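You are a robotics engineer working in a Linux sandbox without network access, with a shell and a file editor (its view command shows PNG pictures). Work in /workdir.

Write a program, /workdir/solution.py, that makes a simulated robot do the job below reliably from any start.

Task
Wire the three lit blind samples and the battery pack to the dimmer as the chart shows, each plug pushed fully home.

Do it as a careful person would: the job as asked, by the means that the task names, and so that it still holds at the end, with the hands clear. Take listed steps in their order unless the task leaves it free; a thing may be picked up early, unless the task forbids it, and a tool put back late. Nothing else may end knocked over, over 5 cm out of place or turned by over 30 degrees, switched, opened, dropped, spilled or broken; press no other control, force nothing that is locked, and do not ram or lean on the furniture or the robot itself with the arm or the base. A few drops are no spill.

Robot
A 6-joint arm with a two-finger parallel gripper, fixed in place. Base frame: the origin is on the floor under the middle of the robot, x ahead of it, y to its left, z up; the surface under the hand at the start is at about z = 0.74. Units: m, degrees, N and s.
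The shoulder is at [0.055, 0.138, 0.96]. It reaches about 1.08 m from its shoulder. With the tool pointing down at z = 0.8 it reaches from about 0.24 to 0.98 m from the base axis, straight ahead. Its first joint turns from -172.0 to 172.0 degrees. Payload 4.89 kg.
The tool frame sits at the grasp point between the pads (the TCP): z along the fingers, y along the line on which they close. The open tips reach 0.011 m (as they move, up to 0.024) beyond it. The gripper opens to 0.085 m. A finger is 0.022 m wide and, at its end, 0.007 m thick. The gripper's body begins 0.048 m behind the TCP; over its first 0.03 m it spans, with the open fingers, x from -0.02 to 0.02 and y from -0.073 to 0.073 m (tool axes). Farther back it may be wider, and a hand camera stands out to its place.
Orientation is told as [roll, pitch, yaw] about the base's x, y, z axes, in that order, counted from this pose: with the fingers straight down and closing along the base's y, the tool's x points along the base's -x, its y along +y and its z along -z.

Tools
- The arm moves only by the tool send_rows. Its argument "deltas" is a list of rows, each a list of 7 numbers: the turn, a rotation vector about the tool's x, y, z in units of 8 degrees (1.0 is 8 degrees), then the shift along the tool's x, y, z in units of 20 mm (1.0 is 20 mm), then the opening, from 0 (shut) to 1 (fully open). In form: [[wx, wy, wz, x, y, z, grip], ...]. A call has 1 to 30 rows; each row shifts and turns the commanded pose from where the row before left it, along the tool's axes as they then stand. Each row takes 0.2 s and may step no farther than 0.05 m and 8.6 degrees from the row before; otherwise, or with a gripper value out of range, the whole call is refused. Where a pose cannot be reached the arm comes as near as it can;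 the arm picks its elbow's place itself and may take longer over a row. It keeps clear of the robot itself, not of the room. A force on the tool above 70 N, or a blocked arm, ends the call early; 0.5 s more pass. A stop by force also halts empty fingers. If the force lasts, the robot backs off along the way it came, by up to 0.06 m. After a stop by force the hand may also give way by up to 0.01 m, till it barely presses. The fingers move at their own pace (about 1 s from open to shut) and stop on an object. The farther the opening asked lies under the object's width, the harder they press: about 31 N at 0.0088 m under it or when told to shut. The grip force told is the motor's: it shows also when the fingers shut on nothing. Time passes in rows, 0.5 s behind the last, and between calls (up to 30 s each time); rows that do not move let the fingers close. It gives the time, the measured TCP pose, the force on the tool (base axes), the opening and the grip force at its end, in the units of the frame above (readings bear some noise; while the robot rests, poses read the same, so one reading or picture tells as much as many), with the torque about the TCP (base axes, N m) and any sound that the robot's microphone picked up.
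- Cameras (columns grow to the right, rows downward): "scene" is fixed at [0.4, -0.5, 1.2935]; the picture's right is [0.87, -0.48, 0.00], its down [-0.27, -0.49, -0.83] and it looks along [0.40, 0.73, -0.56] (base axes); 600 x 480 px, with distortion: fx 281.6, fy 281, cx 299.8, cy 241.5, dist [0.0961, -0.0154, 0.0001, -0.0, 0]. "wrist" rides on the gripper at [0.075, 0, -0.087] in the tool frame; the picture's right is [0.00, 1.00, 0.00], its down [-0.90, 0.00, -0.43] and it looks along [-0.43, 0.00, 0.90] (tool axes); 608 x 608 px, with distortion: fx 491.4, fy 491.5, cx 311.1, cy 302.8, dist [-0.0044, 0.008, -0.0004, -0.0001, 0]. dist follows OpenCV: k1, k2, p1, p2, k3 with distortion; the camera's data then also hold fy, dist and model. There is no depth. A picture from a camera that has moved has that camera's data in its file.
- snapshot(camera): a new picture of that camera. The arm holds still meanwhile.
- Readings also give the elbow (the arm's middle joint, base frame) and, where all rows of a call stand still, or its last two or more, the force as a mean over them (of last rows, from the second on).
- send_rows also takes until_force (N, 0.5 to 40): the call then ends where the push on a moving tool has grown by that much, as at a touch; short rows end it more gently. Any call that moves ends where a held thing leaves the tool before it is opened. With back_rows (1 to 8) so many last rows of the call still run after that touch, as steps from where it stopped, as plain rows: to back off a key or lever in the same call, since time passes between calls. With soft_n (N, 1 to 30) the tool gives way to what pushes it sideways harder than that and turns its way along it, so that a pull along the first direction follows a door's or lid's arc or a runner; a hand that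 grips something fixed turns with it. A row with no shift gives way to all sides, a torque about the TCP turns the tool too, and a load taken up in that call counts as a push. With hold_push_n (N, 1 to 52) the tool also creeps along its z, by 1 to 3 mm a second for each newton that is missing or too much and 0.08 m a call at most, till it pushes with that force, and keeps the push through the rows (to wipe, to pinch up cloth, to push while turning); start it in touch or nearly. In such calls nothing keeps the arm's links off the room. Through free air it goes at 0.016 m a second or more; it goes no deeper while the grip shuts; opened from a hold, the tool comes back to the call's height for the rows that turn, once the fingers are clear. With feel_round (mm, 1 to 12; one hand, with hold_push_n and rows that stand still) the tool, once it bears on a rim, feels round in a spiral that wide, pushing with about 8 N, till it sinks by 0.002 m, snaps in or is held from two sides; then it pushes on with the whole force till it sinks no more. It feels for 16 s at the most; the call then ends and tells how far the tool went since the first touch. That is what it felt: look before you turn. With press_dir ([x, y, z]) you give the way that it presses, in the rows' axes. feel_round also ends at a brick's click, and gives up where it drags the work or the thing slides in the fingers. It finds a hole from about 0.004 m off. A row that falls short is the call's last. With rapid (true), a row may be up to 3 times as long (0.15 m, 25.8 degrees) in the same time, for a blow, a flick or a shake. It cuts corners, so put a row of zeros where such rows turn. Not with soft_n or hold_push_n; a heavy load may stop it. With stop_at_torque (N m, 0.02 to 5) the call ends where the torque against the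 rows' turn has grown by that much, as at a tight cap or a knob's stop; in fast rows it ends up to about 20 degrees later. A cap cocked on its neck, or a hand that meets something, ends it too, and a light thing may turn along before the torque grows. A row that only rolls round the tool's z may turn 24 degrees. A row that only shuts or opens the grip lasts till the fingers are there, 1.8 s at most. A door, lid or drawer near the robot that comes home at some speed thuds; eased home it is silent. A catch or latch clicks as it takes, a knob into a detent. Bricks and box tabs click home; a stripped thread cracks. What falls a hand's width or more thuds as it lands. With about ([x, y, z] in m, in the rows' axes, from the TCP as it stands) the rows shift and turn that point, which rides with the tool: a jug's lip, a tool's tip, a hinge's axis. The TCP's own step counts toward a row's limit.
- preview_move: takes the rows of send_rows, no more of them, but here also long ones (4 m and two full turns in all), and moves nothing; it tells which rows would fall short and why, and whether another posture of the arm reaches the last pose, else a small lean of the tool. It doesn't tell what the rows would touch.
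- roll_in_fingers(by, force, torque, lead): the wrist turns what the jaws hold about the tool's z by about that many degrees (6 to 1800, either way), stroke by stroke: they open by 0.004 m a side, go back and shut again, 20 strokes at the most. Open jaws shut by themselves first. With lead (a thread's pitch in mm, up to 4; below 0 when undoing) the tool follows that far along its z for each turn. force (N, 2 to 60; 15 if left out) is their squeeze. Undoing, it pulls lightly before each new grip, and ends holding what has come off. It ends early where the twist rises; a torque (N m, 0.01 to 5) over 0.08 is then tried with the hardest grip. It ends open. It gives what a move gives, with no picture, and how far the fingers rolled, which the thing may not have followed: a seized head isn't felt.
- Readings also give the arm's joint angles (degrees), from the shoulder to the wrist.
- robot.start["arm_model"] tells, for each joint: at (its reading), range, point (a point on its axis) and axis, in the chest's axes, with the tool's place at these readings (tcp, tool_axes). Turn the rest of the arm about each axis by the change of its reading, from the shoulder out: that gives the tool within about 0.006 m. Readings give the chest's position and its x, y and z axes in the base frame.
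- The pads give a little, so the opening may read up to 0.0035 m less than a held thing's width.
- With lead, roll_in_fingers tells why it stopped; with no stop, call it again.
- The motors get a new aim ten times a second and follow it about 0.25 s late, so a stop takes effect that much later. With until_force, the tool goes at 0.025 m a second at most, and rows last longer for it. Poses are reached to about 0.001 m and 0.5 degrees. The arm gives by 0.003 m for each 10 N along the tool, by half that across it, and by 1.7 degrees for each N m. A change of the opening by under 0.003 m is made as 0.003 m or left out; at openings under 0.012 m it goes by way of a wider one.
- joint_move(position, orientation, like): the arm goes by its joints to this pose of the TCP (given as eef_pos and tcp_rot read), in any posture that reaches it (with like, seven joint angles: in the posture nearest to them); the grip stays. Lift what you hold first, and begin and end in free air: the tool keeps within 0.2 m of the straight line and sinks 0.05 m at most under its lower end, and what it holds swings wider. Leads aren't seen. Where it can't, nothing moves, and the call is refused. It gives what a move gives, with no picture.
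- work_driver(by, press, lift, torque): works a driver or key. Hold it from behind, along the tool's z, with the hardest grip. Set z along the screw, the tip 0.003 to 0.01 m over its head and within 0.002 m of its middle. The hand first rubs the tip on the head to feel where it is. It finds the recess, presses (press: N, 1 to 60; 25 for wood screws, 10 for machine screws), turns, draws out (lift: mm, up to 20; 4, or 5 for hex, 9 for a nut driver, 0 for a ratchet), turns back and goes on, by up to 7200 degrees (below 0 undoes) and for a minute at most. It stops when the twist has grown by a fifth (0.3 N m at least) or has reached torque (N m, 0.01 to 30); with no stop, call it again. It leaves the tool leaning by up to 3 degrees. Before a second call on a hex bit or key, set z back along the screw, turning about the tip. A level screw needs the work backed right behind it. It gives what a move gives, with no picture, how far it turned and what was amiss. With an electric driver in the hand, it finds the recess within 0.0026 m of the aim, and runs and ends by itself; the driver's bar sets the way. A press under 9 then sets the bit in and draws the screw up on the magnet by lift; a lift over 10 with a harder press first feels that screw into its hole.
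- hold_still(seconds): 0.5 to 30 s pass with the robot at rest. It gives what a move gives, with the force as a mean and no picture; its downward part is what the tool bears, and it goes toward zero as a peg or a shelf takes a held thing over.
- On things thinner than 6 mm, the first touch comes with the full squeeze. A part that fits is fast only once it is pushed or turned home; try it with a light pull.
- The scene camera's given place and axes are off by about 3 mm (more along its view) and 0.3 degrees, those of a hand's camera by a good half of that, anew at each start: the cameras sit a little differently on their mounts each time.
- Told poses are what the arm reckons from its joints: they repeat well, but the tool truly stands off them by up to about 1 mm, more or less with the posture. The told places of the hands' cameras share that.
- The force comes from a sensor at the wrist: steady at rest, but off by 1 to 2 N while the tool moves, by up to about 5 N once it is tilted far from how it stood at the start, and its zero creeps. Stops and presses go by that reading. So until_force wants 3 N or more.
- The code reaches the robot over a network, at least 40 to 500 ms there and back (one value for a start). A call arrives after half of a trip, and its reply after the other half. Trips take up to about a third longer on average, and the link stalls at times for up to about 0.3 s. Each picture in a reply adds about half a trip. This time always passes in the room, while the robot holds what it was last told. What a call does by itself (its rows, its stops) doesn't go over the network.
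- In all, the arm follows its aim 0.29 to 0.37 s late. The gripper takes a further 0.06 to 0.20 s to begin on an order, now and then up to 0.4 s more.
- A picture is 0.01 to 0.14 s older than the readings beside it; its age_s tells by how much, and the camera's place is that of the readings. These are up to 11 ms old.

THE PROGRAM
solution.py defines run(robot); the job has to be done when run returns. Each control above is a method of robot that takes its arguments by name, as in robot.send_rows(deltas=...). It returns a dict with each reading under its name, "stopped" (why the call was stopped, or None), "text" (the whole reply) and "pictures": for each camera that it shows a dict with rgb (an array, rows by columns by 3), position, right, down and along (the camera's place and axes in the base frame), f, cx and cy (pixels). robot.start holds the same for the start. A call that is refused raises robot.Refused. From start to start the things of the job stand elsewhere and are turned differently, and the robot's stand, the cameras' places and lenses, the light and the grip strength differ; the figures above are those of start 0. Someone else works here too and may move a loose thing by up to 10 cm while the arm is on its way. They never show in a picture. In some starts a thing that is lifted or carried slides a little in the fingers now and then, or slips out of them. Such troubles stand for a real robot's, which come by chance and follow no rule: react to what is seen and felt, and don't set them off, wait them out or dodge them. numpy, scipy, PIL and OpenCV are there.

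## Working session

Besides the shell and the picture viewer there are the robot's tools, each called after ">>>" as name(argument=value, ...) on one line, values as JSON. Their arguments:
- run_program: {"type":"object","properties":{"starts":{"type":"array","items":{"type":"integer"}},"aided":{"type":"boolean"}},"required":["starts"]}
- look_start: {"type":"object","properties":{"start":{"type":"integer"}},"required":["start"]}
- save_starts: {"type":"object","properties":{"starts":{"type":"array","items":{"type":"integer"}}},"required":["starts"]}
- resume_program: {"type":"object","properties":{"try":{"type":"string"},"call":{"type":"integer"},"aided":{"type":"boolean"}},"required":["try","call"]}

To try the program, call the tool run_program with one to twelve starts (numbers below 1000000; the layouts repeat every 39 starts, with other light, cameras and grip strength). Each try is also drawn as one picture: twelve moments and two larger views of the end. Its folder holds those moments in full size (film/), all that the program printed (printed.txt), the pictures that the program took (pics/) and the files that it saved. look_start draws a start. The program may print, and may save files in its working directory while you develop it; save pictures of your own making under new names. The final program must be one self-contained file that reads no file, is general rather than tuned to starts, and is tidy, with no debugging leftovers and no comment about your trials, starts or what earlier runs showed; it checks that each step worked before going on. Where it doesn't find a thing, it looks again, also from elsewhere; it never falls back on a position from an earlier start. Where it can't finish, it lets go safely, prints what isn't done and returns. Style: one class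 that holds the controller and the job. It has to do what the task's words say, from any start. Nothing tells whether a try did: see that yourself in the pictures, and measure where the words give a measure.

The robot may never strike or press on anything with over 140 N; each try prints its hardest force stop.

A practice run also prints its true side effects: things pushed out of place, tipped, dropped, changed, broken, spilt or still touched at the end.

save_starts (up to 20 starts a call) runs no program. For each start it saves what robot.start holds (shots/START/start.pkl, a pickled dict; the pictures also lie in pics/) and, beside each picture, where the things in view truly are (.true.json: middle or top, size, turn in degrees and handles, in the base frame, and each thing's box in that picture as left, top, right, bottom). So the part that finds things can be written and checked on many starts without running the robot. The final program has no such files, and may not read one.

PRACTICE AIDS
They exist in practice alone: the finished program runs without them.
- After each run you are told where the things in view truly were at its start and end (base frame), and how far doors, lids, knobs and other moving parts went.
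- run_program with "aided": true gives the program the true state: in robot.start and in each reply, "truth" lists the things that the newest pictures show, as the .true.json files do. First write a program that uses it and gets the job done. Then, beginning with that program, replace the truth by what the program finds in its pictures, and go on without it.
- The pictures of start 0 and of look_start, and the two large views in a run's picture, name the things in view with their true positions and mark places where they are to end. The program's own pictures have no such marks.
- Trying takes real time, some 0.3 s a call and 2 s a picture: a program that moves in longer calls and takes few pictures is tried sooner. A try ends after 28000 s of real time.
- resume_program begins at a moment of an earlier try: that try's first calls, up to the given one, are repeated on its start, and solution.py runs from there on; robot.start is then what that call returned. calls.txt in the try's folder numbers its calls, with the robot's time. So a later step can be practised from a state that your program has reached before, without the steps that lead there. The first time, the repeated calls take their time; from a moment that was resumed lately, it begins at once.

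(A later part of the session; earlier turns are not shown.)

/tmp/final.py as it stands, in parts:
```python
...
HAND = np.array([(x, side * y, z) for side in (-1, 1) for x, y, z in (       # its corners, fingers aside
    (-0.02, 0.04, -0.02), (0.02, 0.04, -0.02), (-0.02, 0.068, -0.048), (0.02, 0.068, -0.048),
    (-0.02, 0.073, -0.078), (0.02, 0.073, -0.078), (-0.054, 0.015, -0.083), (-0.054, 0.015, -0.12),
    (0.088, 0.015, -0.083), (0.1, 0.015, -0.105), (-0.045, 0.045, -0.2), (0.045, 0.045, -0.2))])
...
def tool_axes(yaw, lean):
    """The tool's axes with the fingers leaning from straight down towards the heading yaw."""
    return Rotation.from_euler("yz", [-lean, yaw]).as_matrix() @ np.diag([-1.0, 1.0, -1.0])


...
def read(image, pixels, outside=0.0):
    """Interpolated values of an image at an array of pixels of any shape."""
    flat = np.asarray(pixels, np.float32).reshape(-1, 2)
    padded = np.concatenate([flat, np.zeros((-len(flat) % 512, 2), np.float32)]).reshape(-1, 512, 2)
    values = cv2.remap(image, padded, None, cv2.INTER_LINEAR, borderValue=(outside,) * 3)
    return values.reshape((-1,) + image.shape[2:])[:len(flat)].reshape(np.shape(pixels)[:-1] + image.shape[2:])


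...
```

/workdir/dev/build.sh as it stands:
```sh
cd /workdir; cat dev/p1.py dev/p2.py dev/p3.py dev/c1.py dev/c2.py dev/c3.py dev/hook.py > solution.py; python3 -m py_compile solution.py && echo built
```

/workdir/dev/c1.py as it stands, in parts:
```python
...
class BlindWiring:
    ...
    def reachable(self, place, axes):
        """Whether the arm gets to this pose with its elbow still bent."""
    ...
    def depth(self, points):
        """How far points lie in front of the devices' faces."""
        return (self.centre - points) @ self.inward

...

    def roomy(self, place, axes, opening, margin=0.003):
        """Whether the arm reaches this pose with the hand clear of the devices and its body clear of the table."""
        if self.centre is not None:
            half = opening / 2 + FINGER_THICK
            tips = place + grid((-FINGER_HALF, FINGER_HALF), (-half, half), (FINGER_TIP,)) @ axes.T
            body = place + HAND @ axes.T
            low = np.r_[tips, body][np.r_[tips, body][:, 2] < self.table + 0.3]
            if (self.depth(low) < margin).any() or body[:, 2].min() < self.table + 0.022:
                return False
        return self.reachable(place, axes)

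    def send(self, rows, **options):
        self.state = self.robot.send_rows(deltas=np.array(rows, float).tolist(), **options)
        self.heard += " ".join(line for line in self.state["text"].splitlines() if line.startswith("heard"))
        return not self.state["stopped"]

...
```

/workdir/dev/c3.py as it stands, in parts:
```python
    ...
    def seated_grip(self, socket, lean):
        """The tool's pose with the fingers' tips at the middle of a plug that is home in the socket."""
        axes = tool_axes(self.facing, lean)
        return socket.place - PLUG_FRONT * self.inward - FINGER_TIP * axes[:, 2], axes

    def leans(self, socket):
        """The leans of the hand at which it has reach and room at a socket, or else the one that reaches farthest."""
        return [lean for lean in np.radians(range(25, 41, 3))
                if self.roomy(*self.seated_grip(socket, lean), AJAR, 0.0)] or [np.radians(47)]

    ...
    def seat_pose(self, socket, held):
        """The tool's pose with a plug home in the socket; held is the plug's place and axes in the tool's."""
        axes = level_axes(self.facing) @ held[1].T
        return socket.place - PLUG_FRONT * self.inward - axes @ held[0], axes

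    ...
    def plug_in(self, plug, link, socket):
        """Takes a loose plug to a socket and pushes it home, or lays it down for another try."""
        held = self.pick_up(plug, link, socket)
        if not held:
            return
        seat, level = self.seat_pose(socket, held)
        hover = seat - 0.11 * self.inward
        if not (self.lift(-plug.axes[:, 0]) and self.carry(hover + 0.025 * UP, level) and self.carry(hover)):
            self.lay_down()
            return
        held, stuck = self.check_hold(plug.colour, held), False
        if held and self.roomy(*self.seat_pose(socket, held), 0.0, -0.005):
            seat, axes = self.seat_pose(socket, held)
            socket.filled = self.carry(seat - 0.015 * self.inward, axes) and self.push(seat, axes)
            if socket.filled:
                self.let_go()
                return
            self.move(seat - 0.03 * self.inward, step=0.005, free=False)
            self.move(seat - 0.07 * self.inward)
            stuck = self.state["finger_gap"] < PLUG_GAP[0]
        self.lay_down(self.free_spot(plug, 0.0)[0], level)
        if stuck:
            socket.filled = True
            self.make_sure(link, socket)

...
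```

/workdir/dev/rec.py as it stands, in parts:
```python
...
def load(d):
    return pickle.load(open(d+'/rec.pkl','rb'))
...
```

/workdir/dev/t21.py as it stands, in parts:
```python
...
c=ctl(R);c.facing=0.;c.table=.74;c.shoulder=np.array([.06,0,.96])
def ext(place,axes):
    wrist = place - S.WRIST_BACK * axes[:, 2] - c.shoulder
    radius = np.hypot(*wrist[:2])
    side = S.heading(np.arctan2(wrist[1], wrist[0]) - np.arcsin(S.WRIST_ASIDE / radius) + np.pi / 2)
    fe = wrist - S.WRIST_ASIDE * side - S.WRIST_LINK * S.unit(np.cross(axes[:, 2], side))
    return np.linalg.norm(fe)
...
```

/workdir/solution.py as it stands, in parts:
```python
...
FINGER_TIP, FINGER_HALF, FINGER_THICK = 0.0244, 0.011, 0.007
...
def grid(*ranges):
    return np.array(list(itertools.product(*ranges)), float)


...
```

```bash
cd /workdir; cat dev/lg.sh; wc -l runs/014_start7/log.txt runs/014_start46/log.txt; grep -v "^ *[0-9.]* *\(look\|move\|pic\)" runs/014_start46/log.txt | tail -n 150 | cut -c1-170 | head -n 110
```

```text
# usage: lg.sh dir from to [pattern to drop]
awk -v a=${2:-0} -v b=${3:-1e9} '$1>=a && $1<=b' $1/log.txt | grep -v "${4:-send#\|look#}" | sed 's/views=\[[^]]*\]//; s/  */ /g' | cut -c1-${5:-165}
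   721 runs/014_start7/log.txt
   812 runs/014_start46/log.txt
  1533 total
868.1 CROWD areas=[0. 0.] overhung=False
868.1 DRAW cost=26.303 k=7 at=[0.5939 0.3007 0.7654] spot=[0.5893 0.2654 0.74  ] yaw=-0.1848 flip=0.0 lean=0.0 company=[236  89  34  38  41  32   5   0   1   9  14  16  1
870.4  send#473 grip 4  [0.5932, 0.3003, 0.8252] [0.1, 0.0, 26.5] F [1.2, -0.7, -0.9] gap 0.0204 0.2  
873.4  send#474 grip 11 {'until_force': 5} [0.5937, 0.3001, 0.7706] [0.2, 0.1, 26.6] F [1.1, -1.1, -0.5] gap 0.0199 0.0  
875.4  send#475 grip 6 {'until_force': 4} [0.5938, 0.3001, 0.7639] [0.1, 0.1, 26.6] F [0.4, -0.7, -0.1] gap 0.0204 0.2 stopped in row 6: the force on the tool changed by 
875.4 TOUCH short=-0.0015
876.7  send#476 grip 2  [0.5939, 0.3009, 0.7652] [0.1, 0.1, 26.6] F [0.6, -0.6, -0.9] gap 0.0204 0.1  
878.2  send#477 set_fingers 1  [0.5939, 0.3009, 0.7652] [0.2, 0.1, 26.6] F [0.5, -0.6, -1.0] gap 0.0029 33.8  
880.3  send#478 carry 3 {'until_force': 4.5} [0.5718, 0.2898, 0.7728] [0.1, 0.1, 26.6] F [1.3, -0.2, -1.3] gap 0.0029 34.0  
883.4  send#479 carry 4 {'until_force': 4.5} [0.5715, 0.2897, 0.8248] [0.2, 0.1, 26.6] F [1.2, -0.5, -1.1] gap 0.0029 33.6  
885.7  send#480 carry 5 {'until_force': 4.5} [0.5895, 0.2652, 0.8248] [0.1, -0.2, -0.3] F [1.2, -0.3, -1.2] gap 0.0029 33.8  
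889.2  send#481 lay_down 13 {'until_force': 4} [0.5897, 0.2653, 0.7673] [0.1, -0.2, -0.3] F [0.9, -0.1, -0.6] gap 0.0029 33.3  
890.7  send#482 set_fingers 1  [0.5897, 0.2653, 0.7673] [0.1, -0.2, -0.3] F [0.6, -0.4, -0.3] gap 0.0199 0.1  
892.2  send#483 let_go 3  [0.5792, 0.2656, 0.8267] [0.1, -0.2, -0.3] F [0.8, -0.5, -1.0] gap 0.0199 0.0  
894.7  send#484 look_at 8  [0.552, 0.471, 1.0601] [-0.1, 9.8, -0.3] F [1.3, -0.6, -0.7] gap 0.0852 0.0  
897.3  send#486 look_at 6  [0.5522, 0.2707, 1.0604] [0.0, 9.8, -0.4] F [1.0, 0.2, -1.2] gap 0.0852 0.1  
899.9  send#488 look_at 6  [0.5515, 0.0705, 1.0606] [-0.1, 10.0, 0.1] F [1.3, -0.2, -1.1] gap 0.0852 0.1  
902.5  send#490 look_at 6  [0.5506, -0.1292, 1.0604] [-0.1, 9.9, 0.1] F [1.3, 0.0, -0.7] gap 0.0852 0.1  
902.5 SURVEY colour=red doubt=[0.0, 0.0] margins=[33.7]
902.5 STEP plug=[0.6424 0.2857 0.7465] socket=[0.8996 0.5699 0.775 ]
907.0  send#492 look_at 12  [0.6043, 0.2881, 0.8453] [-0.1, -7.8, -10.8] F [0.7, -0.2, -0.4] gap 0.0852 0.1  
910.1  send#494 look_at 9  [0.6141, 0.2593, 0.8452] [0.0, -7.9, 48.9] F [1.4, -0.6, -0.5] gap 0.0852 0.0  
910.1 INSPECT place=[0.6414 0.2855 0.7467] axes=[-0.1  0.  18.9] share=1.0 views=[130, 131] err_mm=[0.4 0.5 0.7] tyaw=(19.0, 90)
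910.1 CROWD areas=[0. 0.] overhung=False
910.1 DRAW cost=26.6251 k=7 at=[0.591  0.2663 0.7654] spot=[0.5892 0.2354 0.74  ] yaw=-0.1848 flip=0.0 lean=0.0 company=[198  65  32  39  44  30  14   7   6  11  12   4  
912.3  send#496 grip 4  [0.5917, 0.2664, 0.8261] [0.1, -0.3, 31.6] F [1.6, 0.0, -0.4] gap 0.0199 0.0  
915.6  send#497 grip 12 {'until_force': 5} [0.5916, 0.2663, 0.7711] [0.1, -0.3, 31.6] F [0.9, -0.9, -0.6] gap 0.0199 0.0  
917.7  send#498 grip 6 {'until_force': 4} [0.5916, 0.2662, 0.764] [0.0, -0.3, 31.6] F [0.7, -0.3, 2.6] gap 0.0197 0.0  
917.7 TOUCH short=-0.0014
919.0  send#499 grip 2  [0.5917, 0.2663, 0.7652] [-0.3, 0.1, 31.6] F [0.9, -0.6, -0.5] gap 0.0199 0.1  
920.7  send#500 set_fingers 1  [0.5917, 0.2664, 0.7652] [-0.3, 0.1, 31.6] F [0.9, -0.8, -0.5] gap 0.0031 33.9  
922.8  send#501 carry 3 {'until_force': 4.5} [0.5704, 0.2537, 0.7732] [-0.3, 0.1, 31.6] F [1.1, 0.3, -1.0] gap 0.0031 34.0  
925.9  send#502 carry 4 {'until_force': 4.5} [0.57, 0.253, 0.8241] [-0.3, 0.1, 31.6] F [1.4, -0.2, -0.9] gap 0.0031 34.3  
928.0  send#503 carry 5 {'until_force': 4.5} [0.5897, 0.2352, 0.8246] [0.0, 0.0, -0.1] F [1.0, 0.0, -0.8] gap 0.0031 34.2  
931.5  send#504 lay_down 13 {'until_force': 4} [0.5893, 0.2356, 0.7667] [0.0, 0.0, 0.0] F [1.3, -0.1, -0.9] gap 0.0031 34.0  
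933.0  send#505 set_fingers 1  [0.5893, 0.2356, 0.7668] [0.0, 0.0, 0.0] F [1.3, 0.0, -0.4] gap 0.0199 0.1  
934.5  send#506 let_go 3  [0.5793, 0.2358, 0.8274] [0.0, 0.0, 0.0] F [1.0, -0.6, -0.8] gap 0.0199 0.0  
937.4  send#507 look_at 10  [0.6288, 0.5205, 1.046] [0.0, 0.4, -0.1] F [1.3, -0.8, -0.5] gap 0.0847 0.1  
940.2  send#509 look_at 7  [0.6819, 0.2692, 1.0597] [0.1, 9.9, -0.3] F [1.3, -0.5, -0.6] gap 0.0847 0.1  
943.1  send#511 look_at 7  [0.6803, 0.0199, 1.0599] [0.1, 9.9, -0.3] F [1.2, 0.0, -0.9] gap 0.0847 0.0  
945.7  send#513 look_at 6  [0.6801, -0.2004, 1.0597] [0.1, 9.9, -0.3] F [1.6, -0.3, -1.1] gap 0.0847 0.1  
945.7 SURVEY colour=red doubt=[0.0, 0.0] margins=[33.6]
945.7 STEP plug=[0.6427 0.2568 0.7465] socket=[0.8996 0.5699 0.775 ]
950.6  send#515 look_at 13  [0.6028, 0.2613, 0.8451] [0.0, -7.7, -15.1] F [0.9, -0.3, -0.6] gap 0.0847 0.1  
953.7  send#517 look_at 9  [0.6118, 0.2331, 0.8457] [0.0, -8.0, 45.0] F [0.8, -0.5, -0.3] gap 0.0847 0.0  
953.7 INSPECT place=[0.6429 0.2565 0.7466] axes=[-0.1 -0.2 14.7] share=1.0 views=[136, 137] err_mm=[0.9 0.5 0.6] tyaw=(15.0, 90)
953.7 CROWD areas=[0. 0.] overhung=False
953.7 DRAW cost=14.0 k=7 at=[0.5926 0.2417 0.7654] spot=[0.5895 0.3054 0.74  ] yaw=-0.1848 flip=0.0 lean=0.0 company=[152  40   0   5  13  20   3   0   0   8  15  12  11 
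955.9  send#519 grip 4  [0.5928, 0.2416, 0.825] [0.1, 0.2, 28.0] F [1.5, -0.3, -0.5] gap 0.0197 0.2  
959.0  send#520 grip 11 {'until_force': 5} [0.5922, 0.2419, 0.7698] [0.1, 0.2, 28.0] F [1.1, -0.5, -0.3] gap 0.0197 0.1  
961.1  send#521 grip 6 {'until_force': 4} [0.5921, 0.2419, 0.7642] [0.1, 0.2, 28.0] F [1.2, -0.4, 0.0] gap 0.0197 0.1 stopped in row 6: the force on the tool changed by a
961.1 TOUCH short=-0.0012
962.4  send#522 grip 2  [0.593, 0.2415, 0.765] [0.1, 0.2, 28.0] F [1.2, -0.4, -0.4] gap 0.0197 0.0  
963.9  send#523 set_fingers 1  [0.5929, 0.2416, 0.765] [-0.2, -0.1, 28.0] F [0.8, -0.2, -0.6] gap 0.0031 33.6  
966.0  send#524 carry 3 {'until_force': 4.5} [0.5709, 0.2303, 0.7733] [0.1, 0.1, 28.0] F [1.2, -0.1, -1.1] gap 0.0031 34.1  
969.1  send#525 carry 4 {'until_force': 4.5} [0.5703, 0.2301, 0.8246] [0.1, 0.1, 28.0] F [0.9, -0.4, -0.9] gap 0.0031 34.1  
973.3  send#526 carry 5 {'until_force': 4.5} [0.5896, 0.305, 0.8242] [-0.1, 0.0, 0.0] F [1.1, -0.5, -0.4] gap 0.0031 34.2  
976.8  send#527 lay_down 13 {'until_force': 4} [0.5896, 0.305, 0.7672] [-0.1, 0.0, 0.0] F [0.8, -0.6, -1.0] gap 0.0031 33.6  
978.3  send#528 set_fingers 1  [0.5896, 0.305, 0.7672] [-0.1, 0.0, 0.0] F [0.8, -0.6, -0.7] gap 0.0199 0.0  
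979.8  send#529 let_go 3  [0.5793, 0.3053, 0.8267] [-0.1, 0.0, 0.0] F [0.8, -0.5, -1.4] gap 0.0199 0.1  
982.5  send#530 look_at 9  [0.6072, 0.5504, 1.0454] [0.2, -0.2, -0.1] F [1.1, -0.5, -1.3] gap 0.0852 0.1  
985.5  send#532 look_at 8  [0.6613, 0.2701, 1.0602] [0.1, 10.0, -0.1] F [1.1, -0.1, -0.7] gap 0.0852 0.1  
988.5  send#534 look_at 8  [0.6606, -0.0104, 1.0603] [0.1, 10.0, -0.1] F [1.2, -0.1, -0.6] gap 0.0852 0.0  
988.5 SURVEY colour=red doubt=[0.0, 0.0] margins=[34.1]
988.5 STEP plug=[0.6431 0.3161 0.7465] socket=[0.8996 0.5699 0.775 ]
992.5  send#536 look_at 10  [0.6052, 0.3251, 0.8455] [-0.2, -8.0, -21.2] F [0.6, -0.5, -0.9] gap 0.0852 0.0  
995.6  send#538 look_at 9  [0.6103, 0.2958, 0.8451] [-0.2, -8.1, 39.0] F [0.9, -0.2, -0.7] gap 0.0852 0.1  
995.6 INSPECT place=[0.6431 0.3159 0.7468] axes=[-0.1 -0.1  7.5] share=1.0 views=[141, 142] err_mm=[ 0.1 -0.1  0.8] tyaw=(8.0, 90)
995.6 CROWD areas=[0. 0.] overhung=False
995.6 DRAW cost=14.0 k=7 at=[0.5894 0.307  0.7654] spot=[0.5897 0.3654 0.74  ] yaw=-0.1848 flip=0.0 lean=0.0 company=[153  53  27  30  31  18   0   0   5  13  19  20  21 
997.8  send#540 grip 4  [0.59, 0.3074, 0.8258] [0.1, 0.1, 22.7] F [1.3, -0.7, -0.2] gap 0.0199 0.1  
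1001.1  send#541 grip 12 {'until_force': 5} [0.5899, 0.3073, 0.7709] [0.1, 0.1, 22.8] F [1.2, -0.6, -0.2] gap 0.0199 0.1  
1003.1  send#542 grip 6 {'until_force': 4} [0.59, 0.3074, 0.764] [0.1, 0.1, 22.8] F [0.6, -0.1, -0.2] gap 0.0199 0.0 stopped in row 6: the force on the tool changed by as
1003.1 TOUCH short=-0.0014
1004.4  send#543 grip 2  [0.5903, 0.3073, 0.7652] [0.1, 0.1, 22.8] F [0.9, -0.6, -0.8] gap 0.0199 0.0  
1005.9  send#544 set_fingers 1  [0.5903, 0.3072, 0.7652] [0.1, 0.1, 22.8] F [0.9, -0.5, -0.9] gap 0.0031 33.9  
1008.0  send#545 carry 3 {'until_force': 4.5} [0.5666, 0.2973, 0.7726] [0.1, 0.1, 22.8] F [1.4, -0.8, -0.7] gap 0.0031 34.0  
1011.2  send#546 carry 4 {'until_force': 4.5} [0.5666, 0.2971, 0.8245] [0.1, 0.1, 22.8] F [0.8, -0.5, -1.6] gap 0.0031 34.2  
1015.2  send#547 carry 5 {'until_force': 4.5} [0.59, 0.3648, 0.8244] [0.1, -0.1, -0.2] F [1.3, -0.8, -0.6] gap 0.0031 33.7  
1018.7  send#548 lay_down 13 {'until_force': 4} [0.5903, 0.3653, 0.7668] [0.1, -0.1, -0.1] F [1.2, 0.0, -0.2] gap 0.0031 33.8  
1020.2  send#549 set_fingers 1  [0.5903, 0.3653, 0.7668] [0.1, -0.1, -0.1] F [0.9, -0.4, -0.4] gap 0.0199 0.1  
1021.7  send#550 let_go 3  [0.5793, 0.3652, 0.8266] [0.1, -0.1, -0.1] F [1.2, -0.5, -1.0] gap 0.0199 0.1  
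1024.0  send#551 look_at 7  [0.622, 0.4911, 1.0604] [-0.1, 10.0, -0.2] F [1.5, -0.7, -0.9] gap 0.0852 0.0  
1026.6  send#553 look_at 6  [0.6219, 0.27, 1.0605] [0.0, 10.0, -0.2] F [1.6, -0.1, -0.9] gap 0.0852 0.0  
1029.2  send#555 look_at 6  [0.6206, 0.0503, 1.0604] [0.0, 10.0, -0.2] F [1.1, -0.1, -1.0] gap 0.0852 0.1  
1031.8  send#557 look_at 6  [0.62, -0.1693, 1.0606] [0.0, 10.0, -0.2] F [1.2, 0.2, -0.6] gap 0.0852 0.0  
1031.8 SURVEY colour=red doubt=[0.0, 0.0] margins=[34.1]
1031.8 STEP plug=[0.6445 0.3694 0.7465] socket=[0.8996 0.5699 0.775 ]
1037.0  send#559 look_at 15  [0.6073, 0.3812, 0.846] [0.1, -8.0, -25.2] F [0.8, -0.3, -0.5] gap 0.0852 0.1  
1040.0  send#561 look_at 9  [0.6109, 0.3516, 0.8465] [0.0, -8.0, 34.6] F [0.6, 0.0, -0.7] gap 0.0852 0.1  
1040.0 INSPECT place=[0.644  0.3693 0.7465] axes=[ 0.1 -0.1  4.2] share=1.0 views=[147, 148] err_mm=[-0.   0.3  0.5] tyaw=(4.0, 90)
1040.0 CROWD areas=[0. 0.] overhung=False
1040.0 DRAW cost=14.0 k=7 at=[0.5925 0.3633 0.7654] spot=[0.5895 0.3204 0.74  ] yaw=-0.1848 flip=0.0 lean=0.0 company=[197  66  25  33  40  36  10   0   0   2   4   2   3
1042.3  send#563 grip 4  [0.5924, 0.3628, 0.8253] [-0.1, 0.1, 18.6] F [1.4, -0.3, -0.5] gap 0.0204 0.0  
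1045.3  send#564 grip 11 {'until_force': 5} [0.5925, 0.3627, 0.7708] [-0.1, 0.1, 18.6] F [1.0, 0.1, -0.4] gap 0.0204 0.0  
1047.4  send#565 grip 6 {'until_force': 4} [0.5924, 0.3627, 0.764] [0.0, 0.0, 18.6] F [0.6, -0.5, 1.8] gap 0.0204 0.0  
1047.4 TOUCH short=-0.0014
1048.7  send#566 grip 2  [0.5924, 0.3628, 0.7649] [-0.1, 0.1, 18.6] F [1.2, 0.1, -0.5] gap 0.0204 0.1  
1050.4  send#567 set_fingers 1  [0.5924, 0.3628, 0.765] [-0.1, 0.1, 18.6] F [1.2, 0.3, -0.8] gap 0.0031 33.9  
1052.5  send#568 carry 3 {'until_force': 4.5} [0.569, 0.355, 0.773] [-0.1, 0.1, 18.7] F [1.6, -0.2, -0.8] gap 0.0029 34.0  
1055.7  send#569 carry 4 {'until_force': 4.5} [0.5684, 0.3547, 0.8242] [-0.1, 0.1, 18.6] F [1.0, -0.3, -1.0] gap 0.0031 33.9  
1058.3  send#570 carry 4 {'until_force': 4.5} [0.59, 0.3204, 0.8245] [-0.1, -0.2, -0.3] F [1.3, 0.0, -1.2] gap 0.0029 33.8  
1061.8  send#571 lay_down 13 {'until_force': 4} [0.5894, 0.3203, 0.7666] [-0.1, -0.2, -0.2] F [1.5, -0.1, -0.3] gap 0.0031 34.1  
1063.1  send#572 set_fingers 1  [0.5894, 0.3203, 0.7667] [-0.1, -0.2, -0.2] F [1.6, -0.1, -0.2] gap 0.0199 0.1  
1064.6  send#573 let_go 3  [0.5794, 0.3206, 0.8268] [-0.1, -0.2, -0.2] F [1.3, 0.0, -1.2] gap 0.0199 0.2  
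1067.1  send#574 look_at 8  [0.5518, 0.4704, 1.061] [0.3, 9.9, -0.2] F [1.8, -0.4, -1.2] gap 0.0852 0.0  
1069.7  send#576 look_at 6  [0.5519, 0.2695, 1.0604] [0.1, 10.1, -0.3] F [1.4, 0.0, -1.1] gap 0.0852 0.1  
1072.3  send#578 look_at 6  [0.5516, 0.0706, 1.0603] [0.1, 10.1, -0.3] F [1.6, -0.1, -0.4] gap 0.0852 0.0  
1074.9  send#580 look_at 6  [0.5513, -0.13, 1.0604] [0.0, 10.1, -0.3] F [1.8, -0.1, -0.6] gap 0.0852 0.0  
1074.9 SURVEY colour=red doubt=[0.0, 0.0] margins=[33.6]
```

```bash
cd /workdir; cat dev/hook.py; grep -n "self.note(" dev/c*.py | cut -c1-200
```

```text
# ==== DEV
import pickle,sys,time as _t,traceback
np.set_printoptions(precision=4,suppress=True,linewidth=250)
def _who(n):
    f=sys._getframe(2); names=[]
    while f and len(names)<n:
        if f.f_code.co_name[0]!='<' and f.f_code.co_name not in('move','send','look'): names.append(f.f_code.co_name)
        f=f.f_back
    return names
class Dev(BlindWiring):
    def __init__(s,robot):
        s.rec=[]; s.notes=[]; s.out=open('log.txt','w'); s.n=0; s.truth=None; s.t0=_t.time()
        super().__init__(robot)
    def say(s,*a):
        print('%.1f'%s.state['clock'],*a,file=s.out,flush=True)
    def send(s,rows,**o):
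        r=super().send(rows,**o); st=s.state; s.n+=1
        s.say(' send#%d'%s.n,_who(1)[0],len(rows),o or '',st['eef_pos'],st['tcp_rot'],'F',st['wrist_force'],'gap',st['finger_gap'],st['gripper_force'],(st['stopped'] or '')[:90],[l for l in st['text'].splitlines() if l.startswith('heard')] or '')
        return r
    def look(s):
        r=s.robot.snapshot(camera='wrist'); p=r['pictures']['wrist']; s.n+=1
        q={k:v for k,v in p.items() if k!='rgb'}; q['png']=cv2.imencode('.png',p['rgb'][:,:,::-1])[1]
        s.truth=r.get('truth')
        s.rec.append(dict(pic=q,by=_who(3),mount=s.mount.copy(),truth=s.truth,pose=s.pose(),gap=s.state['finger_gap'],clock=s.state['clock']))
        s.say(' look#%d'%s.n,len(s.rec)-1,_who(2))
        v=corrected(make_view(p),s.mount); v.n=len(s.rec)-1
        return v
    def note(s,what,**k):
        import copy
        if 'views' in k: k['views']=[v.n for v in k['views']]
        show={}
        if what=='survey':
            M=s.map
            k['png']=cv2.imencode('.png',(np.dstack([1-M.usable,M.white,M.red])*255).astype(np.uint8))[1];k['views']=[v.n for v in M.views]
            show=dict(colour=k['colour'],doubt=[round(float(e.doubt),1) for e in k['ends']],margins=[round(float(l.margin),1) for l in k['paired'][::2]])
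        else:
            for n,v in k.items():
                if n in('guess_axes','guess'): continue
                if n=='axes': v=Rotation.from_matrix(v).as_euler('xyz',degrees=True).round(1)
                if n=='turn': v=np.degrees(v).round(1)
                show[n]=round(float(v),4) if isinstance(v,(float,np.floating)) else v
            if what in('inspect','held','seated') and s.truth:
                T=[t for t in s.truth if 'plug' in t['name']]
                if T:
                    t=min(T,key=lambda t:np.linalg.norm(np.array(t['centre'])-k['place']))
                    show['err_mm']=((k['place']-t['centre'])*1000).round(1);show['tyaw']=(t.get('yaw',0)+90,t.get('tilt'))
        k=copy.deepcopy(k);k.update(what=what,clock=s.state['clock'],last=len(s.rec)-1);s.notes.append(k)
        s.say(what.upper(),' '.join('%s=%s'%i for i in show.items()))
    def dump(s,**k):
        pickle.dump(dict(rec=s.rec,notes=s.notes,centre=s.centre,facing=s.facing,mount=s.mount,table=s.table,links=[vars(l) for l in s.links],**k),open('rec.pkl','wb'))
def run(robot):
    d=Dev(robot)
    try: d.run()
    except Exception: traceback.print_exc(file=sys.stdout)
    finally:
        d.dump();print('filled',[[int(k.filled) for k in l.sockets] for l in d.links],'fail',[l.failures for l in d.links],'pics',len(d.rec),'clock',d.state['clock'],'real',int(_t.time()-d.t0))
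dev/c2.py:90:        self.note("survey", colour=colour, ends=ends, paired=paired)
dev/c3.py:13:        self.note("touch", short=short)
dev/c3.py:59:        self.note("inspect", place=place, axes=axes, share=share, guess=plug.place, views=views)
dev/c3.py:77:        self.note("crowd", areas=np.round(areas), overhung=overhung)
dev/c3.py:152:            self.note("draw", cost=_, k=k, at=place, spot=spot, yaw=np.degrees(yaw), flip=flip, lean=lean, company=company[:60:3].astype(int))
dev/c3.py:170:        self.note("held", place=seen_at, axes=seen_axes, share=share, guess=at, guess_axes=turned, views=[view])
dev/c3.py:173:        self.note("slip", ahead=ahead, higher=higher, pitch=np.degrees(pitch))
dev/c3.py:191:            self.note("push", short=short, force=force, heard=self.heard)
dev/c3.py:247:        self.note("seated", place=place, axes=_, share=share, out=(home - place) @ self.inward, views=views)
dev/c3.py:295:            self.note("step", plug=plug.place, socket=socket.place)
```

```bash
cd /workdir; sed -i 's/or \[np.radians(47)\]/or [np.radians(43)]/' dev/c3.py; sh dev/build.sh; cat > dev/t23.py <<'E'
from t12 import *
exec(open('dev/t21.py').read().split("for cen in")[0])
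c.centre=np.array([.9,.25,.775]); s=S.Record(place=c.centre+[0,.37,0])
for l in range(40,48):
    a=S.tool_axes(0,np.radians(l)); p=np.array([.7,.4,.74+.001+.011*np.sin(np.radians(l))])-S.FINGER_TIP*a[:,2]
    print(l,'clear %.4f'%((p+S.HAND@a.T)[:,2].min()-.74),'ext %.4f'%ext(*c.seated_grip(s,np.radians(l))))
st=pickle.load(open(glob.glob('shots/*/start.pkl')[0],'rb'));P=np.array(st['arm_model']['point']);A=np.array(st['arm_model']['axis']);print(P,A)
E
python3 dev/t23.py
```

```text
built
40 clear 0.0292 ext 0.8102
41 clear 0.0286 ext 0.8087
42 clear 0.0280 ext 0.8074
43 clear 0.0270 ext 0.8061
44 clear 0.0248 ext 0.8049
45 clear 0.0225 ext 0.8039
46 clear 0.0202 ext 0.8029
47 clear 0.0179 ext 0.8021
[[ 0.06    0.      0.    ]
 [-0.0236  0.1098  0.    ]
 [-0.0236  0.1098  0.    ]
 [ 0.0512  0.0021  0.425 ]
 [ 0.3497  0.2293  0.3109]
 [ 0.2728  0.3303  0.3109]
 [ 0.3524  0.3909  0.2109]] [[ 0.      0.      1.    ]
 [-0.6056  0.7958  0.    ]
 [ 0.      0.      0.    ]
 [-0.6056  0.7958  0.    ]
 [ 0.6056 -0.7958  0.    ]
 [-0.7958 -0.6056  0.0001]
 [ 0.     -0.0001 -1.    ]]
```

```bash
cd /workdir; python3 - <<'E'
p='dev/c1.py';s=open(p).read()
old=s[s.index('    def roomy(self'):s.index('    def send(self')]
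new='''    def clear(self, place, axes, opening, margin):
        """Whether at this pose the hand is clear of the devices and its body clear of the table."""
        half = opening / 2 + FINGER_THICK
        tips = place + grid((-FINGER_HALF, FINGER_HALF), (-half, half), (FINGER_TIP,)) @ axes.T
        body = place + HAND @ axes.T
        low = np.r_[tips, body][np.r_[tips, body][:, 2] < self.table + 0.3]
        return (self.depth(low) >= margin).all() and body[:, 2].min() >= self.table + 0.022

    def roomy(self, place, axes, opening, margin=0.003):
        """Whether the arm reaches this pose and the hand has room there."""
        return self.reachable(place, axes) and (self.centre is None or self.clear(place, axes, opening, margin))

'''
open(p,'w').write(s.replace(old,new))
p='dev/c3.py';s=open(p).read()
assert s.count('self.roomy(*self.seat_pose(socket, held), 0.0, -0.005)')==1
s=s.replace('self.roomy(*self.seat_pose(socket, held), 0.0, -0.005)','self.clear(*self.seat_pose(socket, held), 0.0, -0.005)')
s=s.replace('''"""The leans of the hand at which it has reach and room at a socket, or else the one that reaches farthest."""''','''"""The leans of the hand at which it has reach and room at a socket, or else the flattest that can pick up."""''')
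open(p,'w').write(s)
E
grep -n "\bclear\b *=" dev/c*.py; sh dev/build.sh; printf '\nARM_LENGTH = 0.775\n' >> solution.py
```

```text
dev/c3.py:38:        clear = drawn - max(0.07 - self.depth(drawn + FINGER_TIP * axes[:, 2]), 0) * self.inward
built
```

>>> run_program(starts=[7,46,85], aided=true)

```text
start 7: the program ran to its end; ended at 628 s after 377 calls; force stops 0; side effects: none; picture: runs/015_start7/film.png
truly, at the start (base frame, m): red lead middle [0.623, 0.437, 0.743]; red plug middle [0.763, 0.477, 0.746], turned -105.0 degrees; red plug middle [0.724, 0.332, 0.746], turned -105.0 degrees; white lead middle [0.701, 0.338, 0.744]; white plug middle [0.833, 0.397, 0.746], turned -97.0 degrees; white plug middle [0.816, 0.248, 0.746], turned -97.0 degrees; white lead middle [0.689, 0.133, 0.743]; white plug middle [0.829, 0.173, 0.746], turned -105.0 degrees; white plug middle [0.789, 0.028, 0.746], turned -105.0 degrees; white lead middle [0.717, -0.106, 0.743]; white plug middle [0.844, -0.036, 0.746], turned -92.0 degrees; white plug middle [0.839, -0.186, 0.746], turned -92.0 degrees; teal catalogue middle [0.824, -0.355, 0.749], turned -87.0 degrees
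truly, at the end (base frame, m): red lead middle [0.781, 0.418, 0.756]; red plug middle [0.885, 0.57, 0.775], turned -90.0 degrees; red plug middle [0.885, 0.27, 0.775], turned -90.0 degrees; white lead middle [0.771, 0.297, 0.755]; white plug middle [0.885, 0.42, 0.775], turned -90.0 degrees; white plug middle [0.885, 0.176, 0.775], turned -90.0 degrees; white lead middle [0.77, 0.1, 0.755]; white plug middle [0.885, 0.222, 0.775], turned -90.0 degrees; white plug middle [0.885, -0.02, 0.775], turned -90.0 degrees; white lead middle [0.781, -0.024, 0.785]; white plug middle [0.885, 0.13, 0.775], turned -90.0 degrees; white plug middle [0.885, -0.17, 0.775], turned -90.0 degrees
filled [[1, 1], [1, 1], [1, 1], [1, 1]] fail [0, 0, 0, 1] pics 102 clock 628.2 real 791

start 46: the program ran to its end; ended at 641 s after 347 calls; force stops 0; side effects: none; picture: runs/015_start46/film.png
truly, at the start (base frame, m): red lead middle [0.624, 0.437, 0.743]; red plug middle [0.763, 0.477, 0.746], turned -105.0 degrees; red plug middle [0.724, 0.332, 0.746], turned -105.0 degrees; white lead middle [0.701, 0.337, 0.744]; white plug middle [0.833, 0.397, 0.746], turned -97.0 degrees; white plug middle [0.816, 0.248, 0.746], turned -97.0 degrees; white lead middle [0.689, 0.133, 0.743]; white plug middle [0.829, 0.172, 0.746], turned -105.0 degrees; white plug middle [0.789, 0.028, 0.746], turned -105.0 degrees; white lead middle [0.717, -0.106, 0.743]; white plug middle [0.844, -0.036, 0.746], turned -92.0 degrees; white plug middle [0.839, -0.186, 0.746], turned -92.0 degrees
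truly, at the end (base frame, m): red lead middle [0.781, 0.418, 0.757]; red plug middle [0.885, 0.57, 0.775], turned -90.0 degrees; red plug middle [0.885, 0.27, 0.775], turned -90.0 degrees; white lead middle [0.77, 0.298, 0.755]; white plug middle [0.885, 0.419, 0.775], turned -90.0 degrees; white plug middle [0.885, 0.176, 0.775], turned -91.0 degrees; white lead middle [0.771, 0.095, 0.754]; white plug middle [0.885, 0.222, 0.775], turned -90.0 degrees; white plug middle [0.885, -0.02, 0.775], turned -90.0 degrees; white lead middle [0.781, -0.02, 0.756]; white plug middle [0.885, 0.129, 0.775], turned -89.0 degrees; white plug middle [0.885, -0.17, 0.775], turned -91.0 degrees
filled [[1, 1], [1, 1], [1, 1], [1, 1]] fail [0, 0, 0, 1] pics 98 clock 641.0 real 826

start 85: the program ran to its end; ended at 676 s after 352 calls; force stops 0; side effects: none; picture: runs/015_start85/film.png
truly, at the start (base frame, m): red lead middle [0.623, 0.437, 0.743]; red plug middle [0.763, 0.477, 0.746], turned -105.0 degrees; red plug middle [0.724, 0.332, 0.746], turned -105.0 degrees; white lead middle [0.701, 0.338, 0.744]; white plug middle [0.833, 0.397, 0.746], turned -97.0 degrees; white plug middle [0.816, 0.248, 0.746], turned -97.0 degrees; white lead middle [0.689, 0.133, 0.743]; white plug middle [0.829, 0.173, 0.746], turned -105.0 degrees; white plug middle [0.789, 0.028, 0.746], turned -105.0 degrees; white lead middle [0.717, -0.106, 0.743]; white plug middle [0.844, -0.036, 0.746], turned -92.0 degrees; white plug middle [0.839, -0.186, 0.746], turned -92.0 degrees
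truly, at the end (base frame, m): red lead middle [0.781, 0.418, 0.756]; red plug middle [0.885, 0.57, 0.775], turned -90.0 degrees; red plug middle [0.885, 0.27, 0.775], turned -90.0 degrees; white lead middle [0.771, 0.297, 0.755]; white plug middle [0.885, 0.42, 0.775], turned -90.0 degrees; white plug middle [0.885, 0.176, 0.775], turned -90.0 degrees; white lead middle [0.77, 0.1, 0.754]; white plug middle [0.885, 0.222, 0.775], turned -90.0 degrees; white plug middle [0.884, -0.02, 0.774], turned -90.0 degrees; white lead middle [0.781, -0.023, 0.783]; white plug middle [0.885, 0.13, 0.775], turned -90.0 degrees; white plug middle [0.885, -0.17, 0.775], turned -90.0 degrees
filled [[1, 1], [1, 1], [1, 1], [1, 1]] fail [0, 0, 0, 1] pics 99 clock 676.3 real 818
```

```bash
cd /workdir; grep "SEATED" runs/015_start85/log.txt | sed 's/views=\[[^]]*\]//; s/  */ /g' | cut -c1-200; python3 - <<'E'
import pickle,numpy as np
import sys; sys.path.insert(0,'dev')
import solution
for d in ('015_start85','015_start7'):
    R=pickle.load(open('runs/%s/rec.pkl'%d,'rb'))
    out={}
    for r in R['rec'][-20:]:
        for t in r['truth'] or []:
            if 'plug' in t['name'] and t['centre'][2]>.77: out[round(t['centre'][1],2)]=t['centre']
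    print(d,[out[k] for k in sorted(out)])
E
```

```text
601.0 SEATED place=[0.8841 0.5718 0.7762] axes=[ 3.1 -0.4 0.1] share=0.8938 out=0.001 err_mm=[-0.9 1.8 1.2] tyaw=(0.0, 90)
623.3 SEATED place=[0.8841 0.5719 0.7761] axes=[1.6 0.1 0.6] share=1.0 out=0.001 err_mm=[-0.9 1.9 1.1] tyaw=(0.0, 90)
630.3 SEATED place=[0.8845 0.4218 0.7758] axes=[-0.4 0.1 0.5] share=0.9833 out=0.0002 err_mm=[-0.5 1.8 0.8] tyaw=(0.0, 90)
637.2 SEATED place=[0.8843 0.2719 0.7764] axes=[ 0.5 -0. 0.1] share=1.0 out=0.0003 err_mm=[-0.7 1.9 1.4] tyaw=(0.0, 90)
644.1 SEATED place=[0.8845 0.2236 0.776 ] axes=[0.2 0.4 0.5] share=0.9833 out=0.0002 err_mm=[-0.5 1.6 1. ] tyaw=(0.0, 90)
651.0 SEATED place=[0.8847 0.1779 0.7757] axes=[ 0.3 0. -0.1] share=0.975 out=0.0002 err_mm=[-0.3 1.9 0.7] tyaw=(0.0, 90)
657.9 SEATED place=[0.8846 0.1318 0.776 ] axes=[-0.4 0.3 0.7] share=1.0 out=0.0004 err_mm=[-0.4 1.8 1. ] tyaw=(0.0, 90)
664.9 SEATED place=[ 0.8851 -0.0182 0.775 ] axes=[ 0.2 -1.9 -0.3] share=1.0 out=0.0004 err_mm=[1.1 1.8 1. ] tyaw=(0.0, 92)
671.8 SEATED place=[ 0.8854 -0.168 0.7759] axes=[ 0.2 -0.2 -0.4] share=1.0 out=0.0001 err_mm=[0.4 2. 0.9] tyaw=(0.0, 90)
015_start85 [[0.885, -0.17, 0.775], [0.884, -0.02, 0.774], [0.885, 0.13, 0.775], [0.885, 0.176, 0.775], [0.885, 0.222, 0.775], [0.885, 0.27, 0.775], [0.885, 0.42, 0.775], [0.885, 0.57, 0.775]]
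015_start7 [[0.885, -0.17, 0.775], [0.885, -0.02, 0.775], [0.885, 0.13, 0.775], [0.885, 0.176, 0.775], [0.885, 0.222, 0.775], [0.885, 0.27, 0.775], [0.885, 0.42, 0.775], [0.885, 0.57, 0.775]]
```

View /workdir/runs/015_start85/film.png

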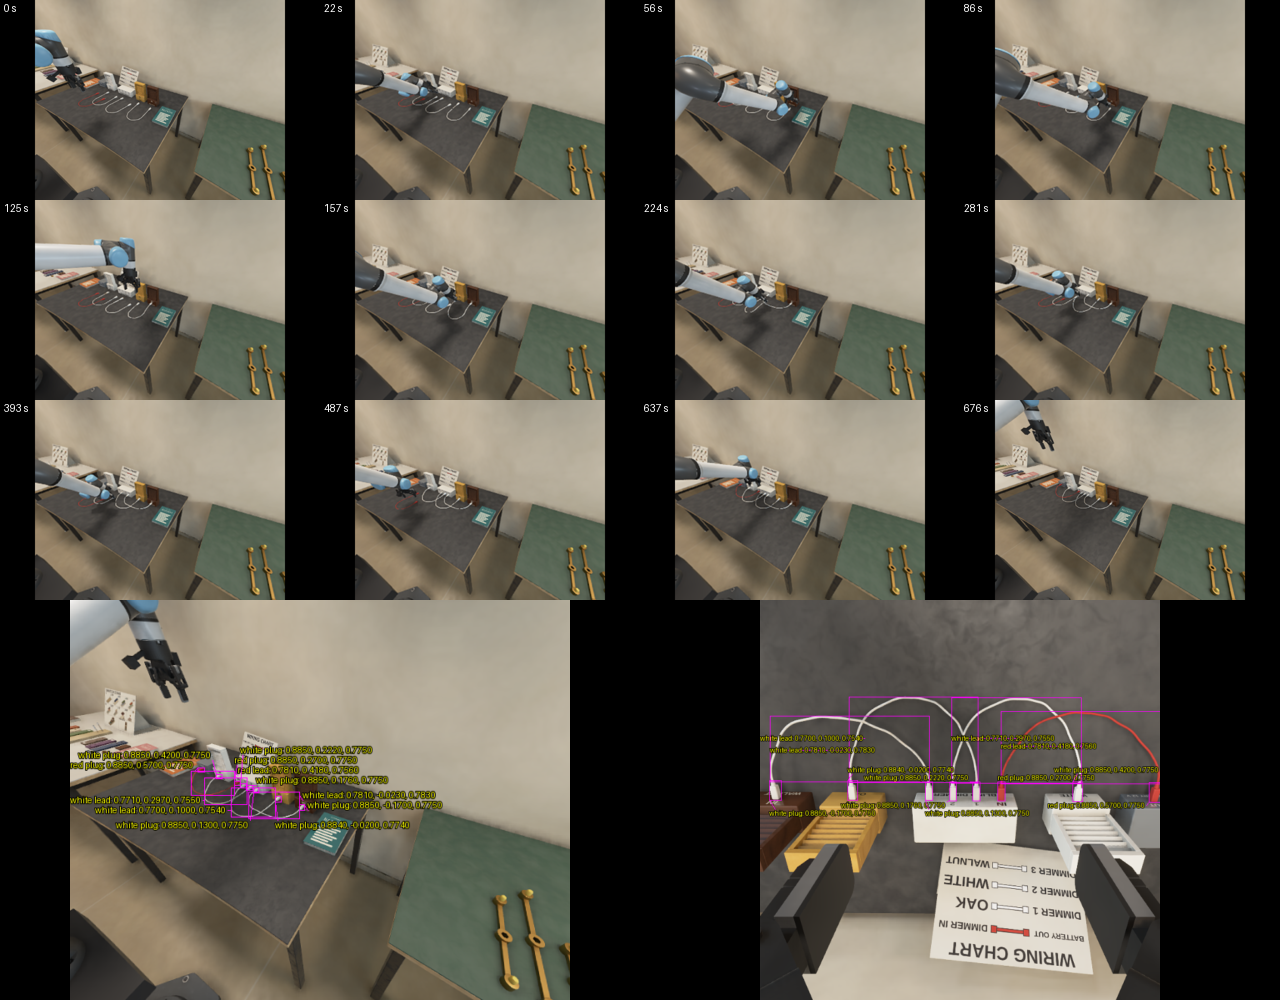

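```bash
cd /workdir; python3 - <<'E'
import pickle,numpy as np,glob
import solution
R=pickle.load(open('runs/015_start85/rec.pkl','rb'))
last=None
for r in R['rec']:
    for t in r['truth'] or []:
        if 'plug' in t['name'] and t['centre'][2]>.77 and abs(t['centre'][1]+.02)<.005:
            k={a:b for a,b in t.items() if a in('centre','yaw','tilt','size')}
            if k!=last: print(r['clock'],k); last=k
E
grep -n "STEP" runs/015_start85/log.txt | cut -c1-140
```

```text
229.4 {'centre': [0.775, -0.02, 0.774], 'size': [0.013, 0.013, 0.048], 'yaw': -90.0, 'tilt': 93}
249.6 {'centre': [0.884, -0.02, 0.774], 'size': [0.013, 0.013, 0.048], 'yaw': -90.0, 'tilt': 93}
286.9 {'centre': [0.884, -0.02, 0.774], 'size': [0.013, 0.013, 0.048], 'yaw': -90.0, 'tilt': 92}
52:72.0 STEP plug=[ 0.841  -0.1847  0.7475] socket=[ 0.8996 -0.1681  0.7759]
93:131.1 STEP plug=[ 0.8464 -0.0337  0.7475] socket=[0.899  0.1319 0.7758]
137:198.4 STEP plug=[0.7907 0.0299 0.7475] socket=[ 0.8995 -0.0185  0.7757]
178:255.9 STEP plug=[0.8321 0.1734 0.7475] socket=[0.8987 0.2239 0.7761]
222:317.0 STEP plug=[0.836  0.3982 0.7475] socket=[0.8987 0.4219 0.776 ]
263:371.6 STEP plug=[0.8173 0.2505 0.7475] socket=[0.8988 0.1779 0.776 ]
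305:431.3 STEP plug=[0.7256 0.334  0.7475] socket=[0.8986 0.2718 0.7762]
334:477.3 STEP plug=[0.6544 0.3513 0.7475] socket=[0.8986 0.2718 0.7762]
377:542.6 STEP plug=[0.7657 0.478  0.7475] socket=[0.8991 0.5719 0.7758]
```

```bash
cd /workdir; sh dev/lg.sh runs/015_start85 198 250 'look#' 190; python3 - <<'E'
import pickle,numpy as np,glob,collections
import solution
c=collections.Counter()
for d in sorted(glob.glob('runs/01[0125]*')):
    R=pickle.load(open(d+'/rec.pkl','rb'))
    out={}
    for r in R['rec'][-18:]:
        for t in r['truth'] or []:
            if 'plug' in t['name'] and t['centre'][2]>.77: out[round(t['centre'][1],2)]=t
    x0=round(R['centre'][0]*20)/20
    for t in out.values(): c[(round((t['centre'][0]-x0)*1000),round(t['centre'][2]*1000),t.get('tilt'),t['yaw'])]+=1
for k in sorted(c,key=str): print(k,c[k])
E
```

```text
198.4 send#109 look_at 8 [0.6327, 0.4792, 1.0537] [-0.1, 5.0, -0.2] F [0.4, -0.3, 0.8] gap 0.0853 0.0 
198.4 SURVEY colour=white doubt=[0.0, 0.0, 0.0, 0.0] margins=[35.0, 35.4]
198.4 STEP plug=[0.7907 0.0299 0.7475] socket=[ 0.8995 -0.0185 0.7757]
204.0 send#111 look_at 12 [0.7598, 0.0521, 0.8464] [0.0, -7.7, -43.9] F [0.4, 1.1, 0.3] gap 0.0853 0.1 
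207.2 send#113 look_at 9 [0.752, 0.0228, 0.8462] [-0.1, -7.9, 16.1] F [-0.2, 0.7, 1.8] gap 0.0853 0.0 
207.2 INSPECT place=[0.7897 0.0298 0.7475] axes=[ -0.3 -0.3 -15.3] share=1.0 err_mm=[0.7 1.8 1.5] tyaw=(-15.0, 90)
207.2 CROWD areas=[0. 0.] overhung=False
209.9 send#115 grip 6 [0.7547, 0.0388, 0.8236] [0.2, -25.4, -15.6] F [0.5, -0.4, 1.4] gap 0.0195 0.0 
213.3 send#116 grip 12 {'until_force': 5} [0.7777, 0.0325, 0.7734] [0.2, -25.4, -15.5] F [0.8, -0.6, 1.4] gap 0.0195 0.1 
215.5 send#117 grip 6 {'until_force': 4} [0.7809, 0.0312, 0.7671] [0.2, -25.4, -15.5] F [0.2, 0.4, 1.6] gap 0.0195 0.1 stopped in row 6: the force on the tool changed by as much as was asked
215.5 TOUCH short=-0.0022
216.8 send#118 grip 2 [0.7806, 0.0324, 0.7672] [0.2, -25.4, -15.5] F [0.6, 0.0, 1.1] gap 0.0195 0.1 
218.4 send#119 set_fingers 1 [0.7807, 0.0324, 0.7673] [0.2, -25.4, -15.5] F [0.5, 0.0, 1.0] gap 0.0133 27.9 
220.6 send#120 carry 3 {'until_force': 4.5} [0.7557, 0.039, 0.7753] [0.2, -25.4, -15.5] F [1.4, 0.2, 0.9] gap 0.0133 27.9 
223.7 send#121 carry 4 {'until_force': 4.5} [0.7558, 0.0393, 0.8254] [0.2, -25.4, -15.5] F [0.9, 0.2, 0.6] gap 0.0127 27.3 
227.2 send#122 carry 4 {'until_force': 4.5} [0.7665, -0.0185, 0.8206] [-0.1, -25.2, 0.2] F [0.1, 0.3, 1.5] gap 0.0127 27.9 
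229.4 send#123 carry 3 {'until_force': 4.5} [0.7657, -0.0189, 0.7956] [-0.1, -25.2, 0.2] F [0.5, -0.5, 1.4] gap 0.0127 28.4 
229.4 HELD place=[ 0.7767 -0.0183 0.7746] axes=[-0.6 -4.6 0.7] share=0.614 err_mm=[1.7 1.7 0.6] tyaw=(0.0, 93)
229.4 SLIP ahead=0.0017 higher=-0.0012 pitch=4.5527
234.9 send#125 carry 6 {'until_force': 4.5} [0.8609, -0.0184, 0.7954] [-0.1, -25.2, 0.2] F [0.3, -0.4, 1.2] gap 0.0127 27.8 
236.8 send#126 push 5 [0.8685, -0.0188, 0.7951] [-0.1, -24.8, 0.2] F [-4.2, -1.0, -0.3] gap 0.0127 27.3 
236.8 PUSH short=0.0077 force=[-4.5 -0.6 -1.5] heard=
238.4 send#127 push 3 [0.8713, -0.0187, 0.7953] [-0.1, -24.6, 0.2] F [-13.1, -0.8, 2.9] gap 0.0127 28.1 
238.4 PUSH short=0.0049 force=[-13.4 -0.4 1.7] heard=
239.8 send#128 push 2 [0.8749, -0.0187, 0.7954] [-0.1, -24.5, 0.2] F [-12.6, -1.4, 2.6] gap 0.0127 27.6 ['heard: snap']
239.8 PUSH short=0.0013 force=[-12.9 -1. 1.4] heard=heard: snap
241.1 send#129 push 2 [0.8757, -0.0187, 0.7956] [0.0, -24.1, 0.1] F [-20.1, -0.3, 3.6] gap 0.0127 28.5 
241.1 PUSH short=0.0005 force=[-20.4 0.1 2.4] heard=heard: snap
242.3 send#130 push 1 [0.8758, -0.0187, 0.7958] [0.0, -23.8, 0.1] F [-23.8, 0.4, 4.5] gap 0.0127 28.0 
242.3 PUSH short=0.0004 force=[-24.1 0.8 3.3] heard=heard: snap
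243.4 send#131 push 1 [0.8755, -0.0187, 0.7954] [0.0, -24.5, 0.1] F [-5.2, 0.7, 0.3] gap 0.0127 28.4 
245.4 send#132 set_fingers 1 [0.8755, -0.0187, 0.7955] [0.0, -24.5, 0.1] F [-0.5, -0.6, 1.4] gap 0.02 0.0 
247.0 send#133 let_go 3 [0.8412, -0.0193, 0.8503] [0.3, -25.0, 0.0] F [0.9, -1.3, 1.4] gap 0.02 0.1 
249.6 send#134 look_at 8 [0.6619, -0.0198, 1.061] [-0.1, 10.2, 0.2] F [0.6, 0.4, 0.5] gap 0.0848 0.0 
(-15, 774, 91, -89.0) 1
(-15, 774, 92, -91.0) 1
(-15, 775, 89, -90.0) 11
(-15, 775, 90, -89.0) 13
(-15, 775, 90, -90.0) 142
(-15, 775, 90, -91.0) 23
(-15, 775, 91, -89.0) 6
(-15, 775, 91, -90.0) 33
(-15, 775, 91, -91.0) 2
(-15, 775, 92, -90.0) 1
(-15, 776, 87, -90.0) 1
(-15, 776, 88, -89.0) 1
(-16, 774, 92, -89.0) 1
(-16, 774, 92, -90.0) 4
(-16, 774, 93, -89.0) 1
(-16, 774, 93, -90.0) 2
(-16, 775, 90, -93.0) 1
(-16, 775, 91, -90.0) 2
(-16, 776, 87, -90.0) 2
```

```bash
cd /workdir; python3 - <<'E'
import glob,re,numpy as np
rows=[]
for d in sorted(glob.glob('runs/01[0145]*')):
    L=open(d+'/log.txt').read().splitlines()
    for i,l in enumerate(L):
        if ' HELD ' in l and 'tyaw' in l:
            sh=float(re.search(r'share=([\d.]+)',l)[1]); tilt=float(re.search(r'tyaw=\(([-\d.]+), (\d+)',l)[2])
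            m=re.search(r'ahead=([-\d.e]+) higher=([-\d.e]+) pitch=([-\d.e]+)',L[i+1])
            rows.append((sh,tilt-90,float(m[3]),float(m[2])*1000,float(m[1])*1000))
a=np.array(rows);print(len(a))
for t in np.unique(a[:,1]):
    k=a[:,1]==t;print(t,k.sum(),'pitch mean %.1f sd %.1f min %.1f max %.1f'%(a[k,2].mean(),a[k,2].std(),a[k,2].min(),a[k,2].max()),'higher %.1f sd %.1f'%(a[k,3].mean(),a[k,3].std()),'share %.2f'%a[k,0].mean())
print(np.corrcoef(a[:,1],a[:,2])[0,1],np.polyfit(a[:,2],a[:,1],1))
E
```

```text
200
-1.0 7 pitch mean -0.2 sd 0.8 min -1.2 max 1.4 higher -0.4 sd 0.7 share 0.68
0.0 179 pitch mean 0.8 sd 1.0 min -2.3 max 7.0 higher -0.5 sd 0.6 share 0.72
1.0 2 pitch mean 1.6 sd 1.2 min 0.4 max 2.8 higher -0.6 sd 0.9 share 0.72
2.0 7 pitch mean 2.9 sd 0.9 min 1.7 max 4.1 higher -0.7 sd 0.2 share 0.67
3.0 2 pitch mean 4.4 sd 0.2 min 4.2 max 4.6 higher -1.8 sd 0.5 share 0.67
4.0 3 pitch mean 5.1 sd 1.2 min 3.8 max 6.6 higher -1.7 sd 1.3 share 0.74
0.5905437705025403 [ 0.32617892 -0.17175121]
```

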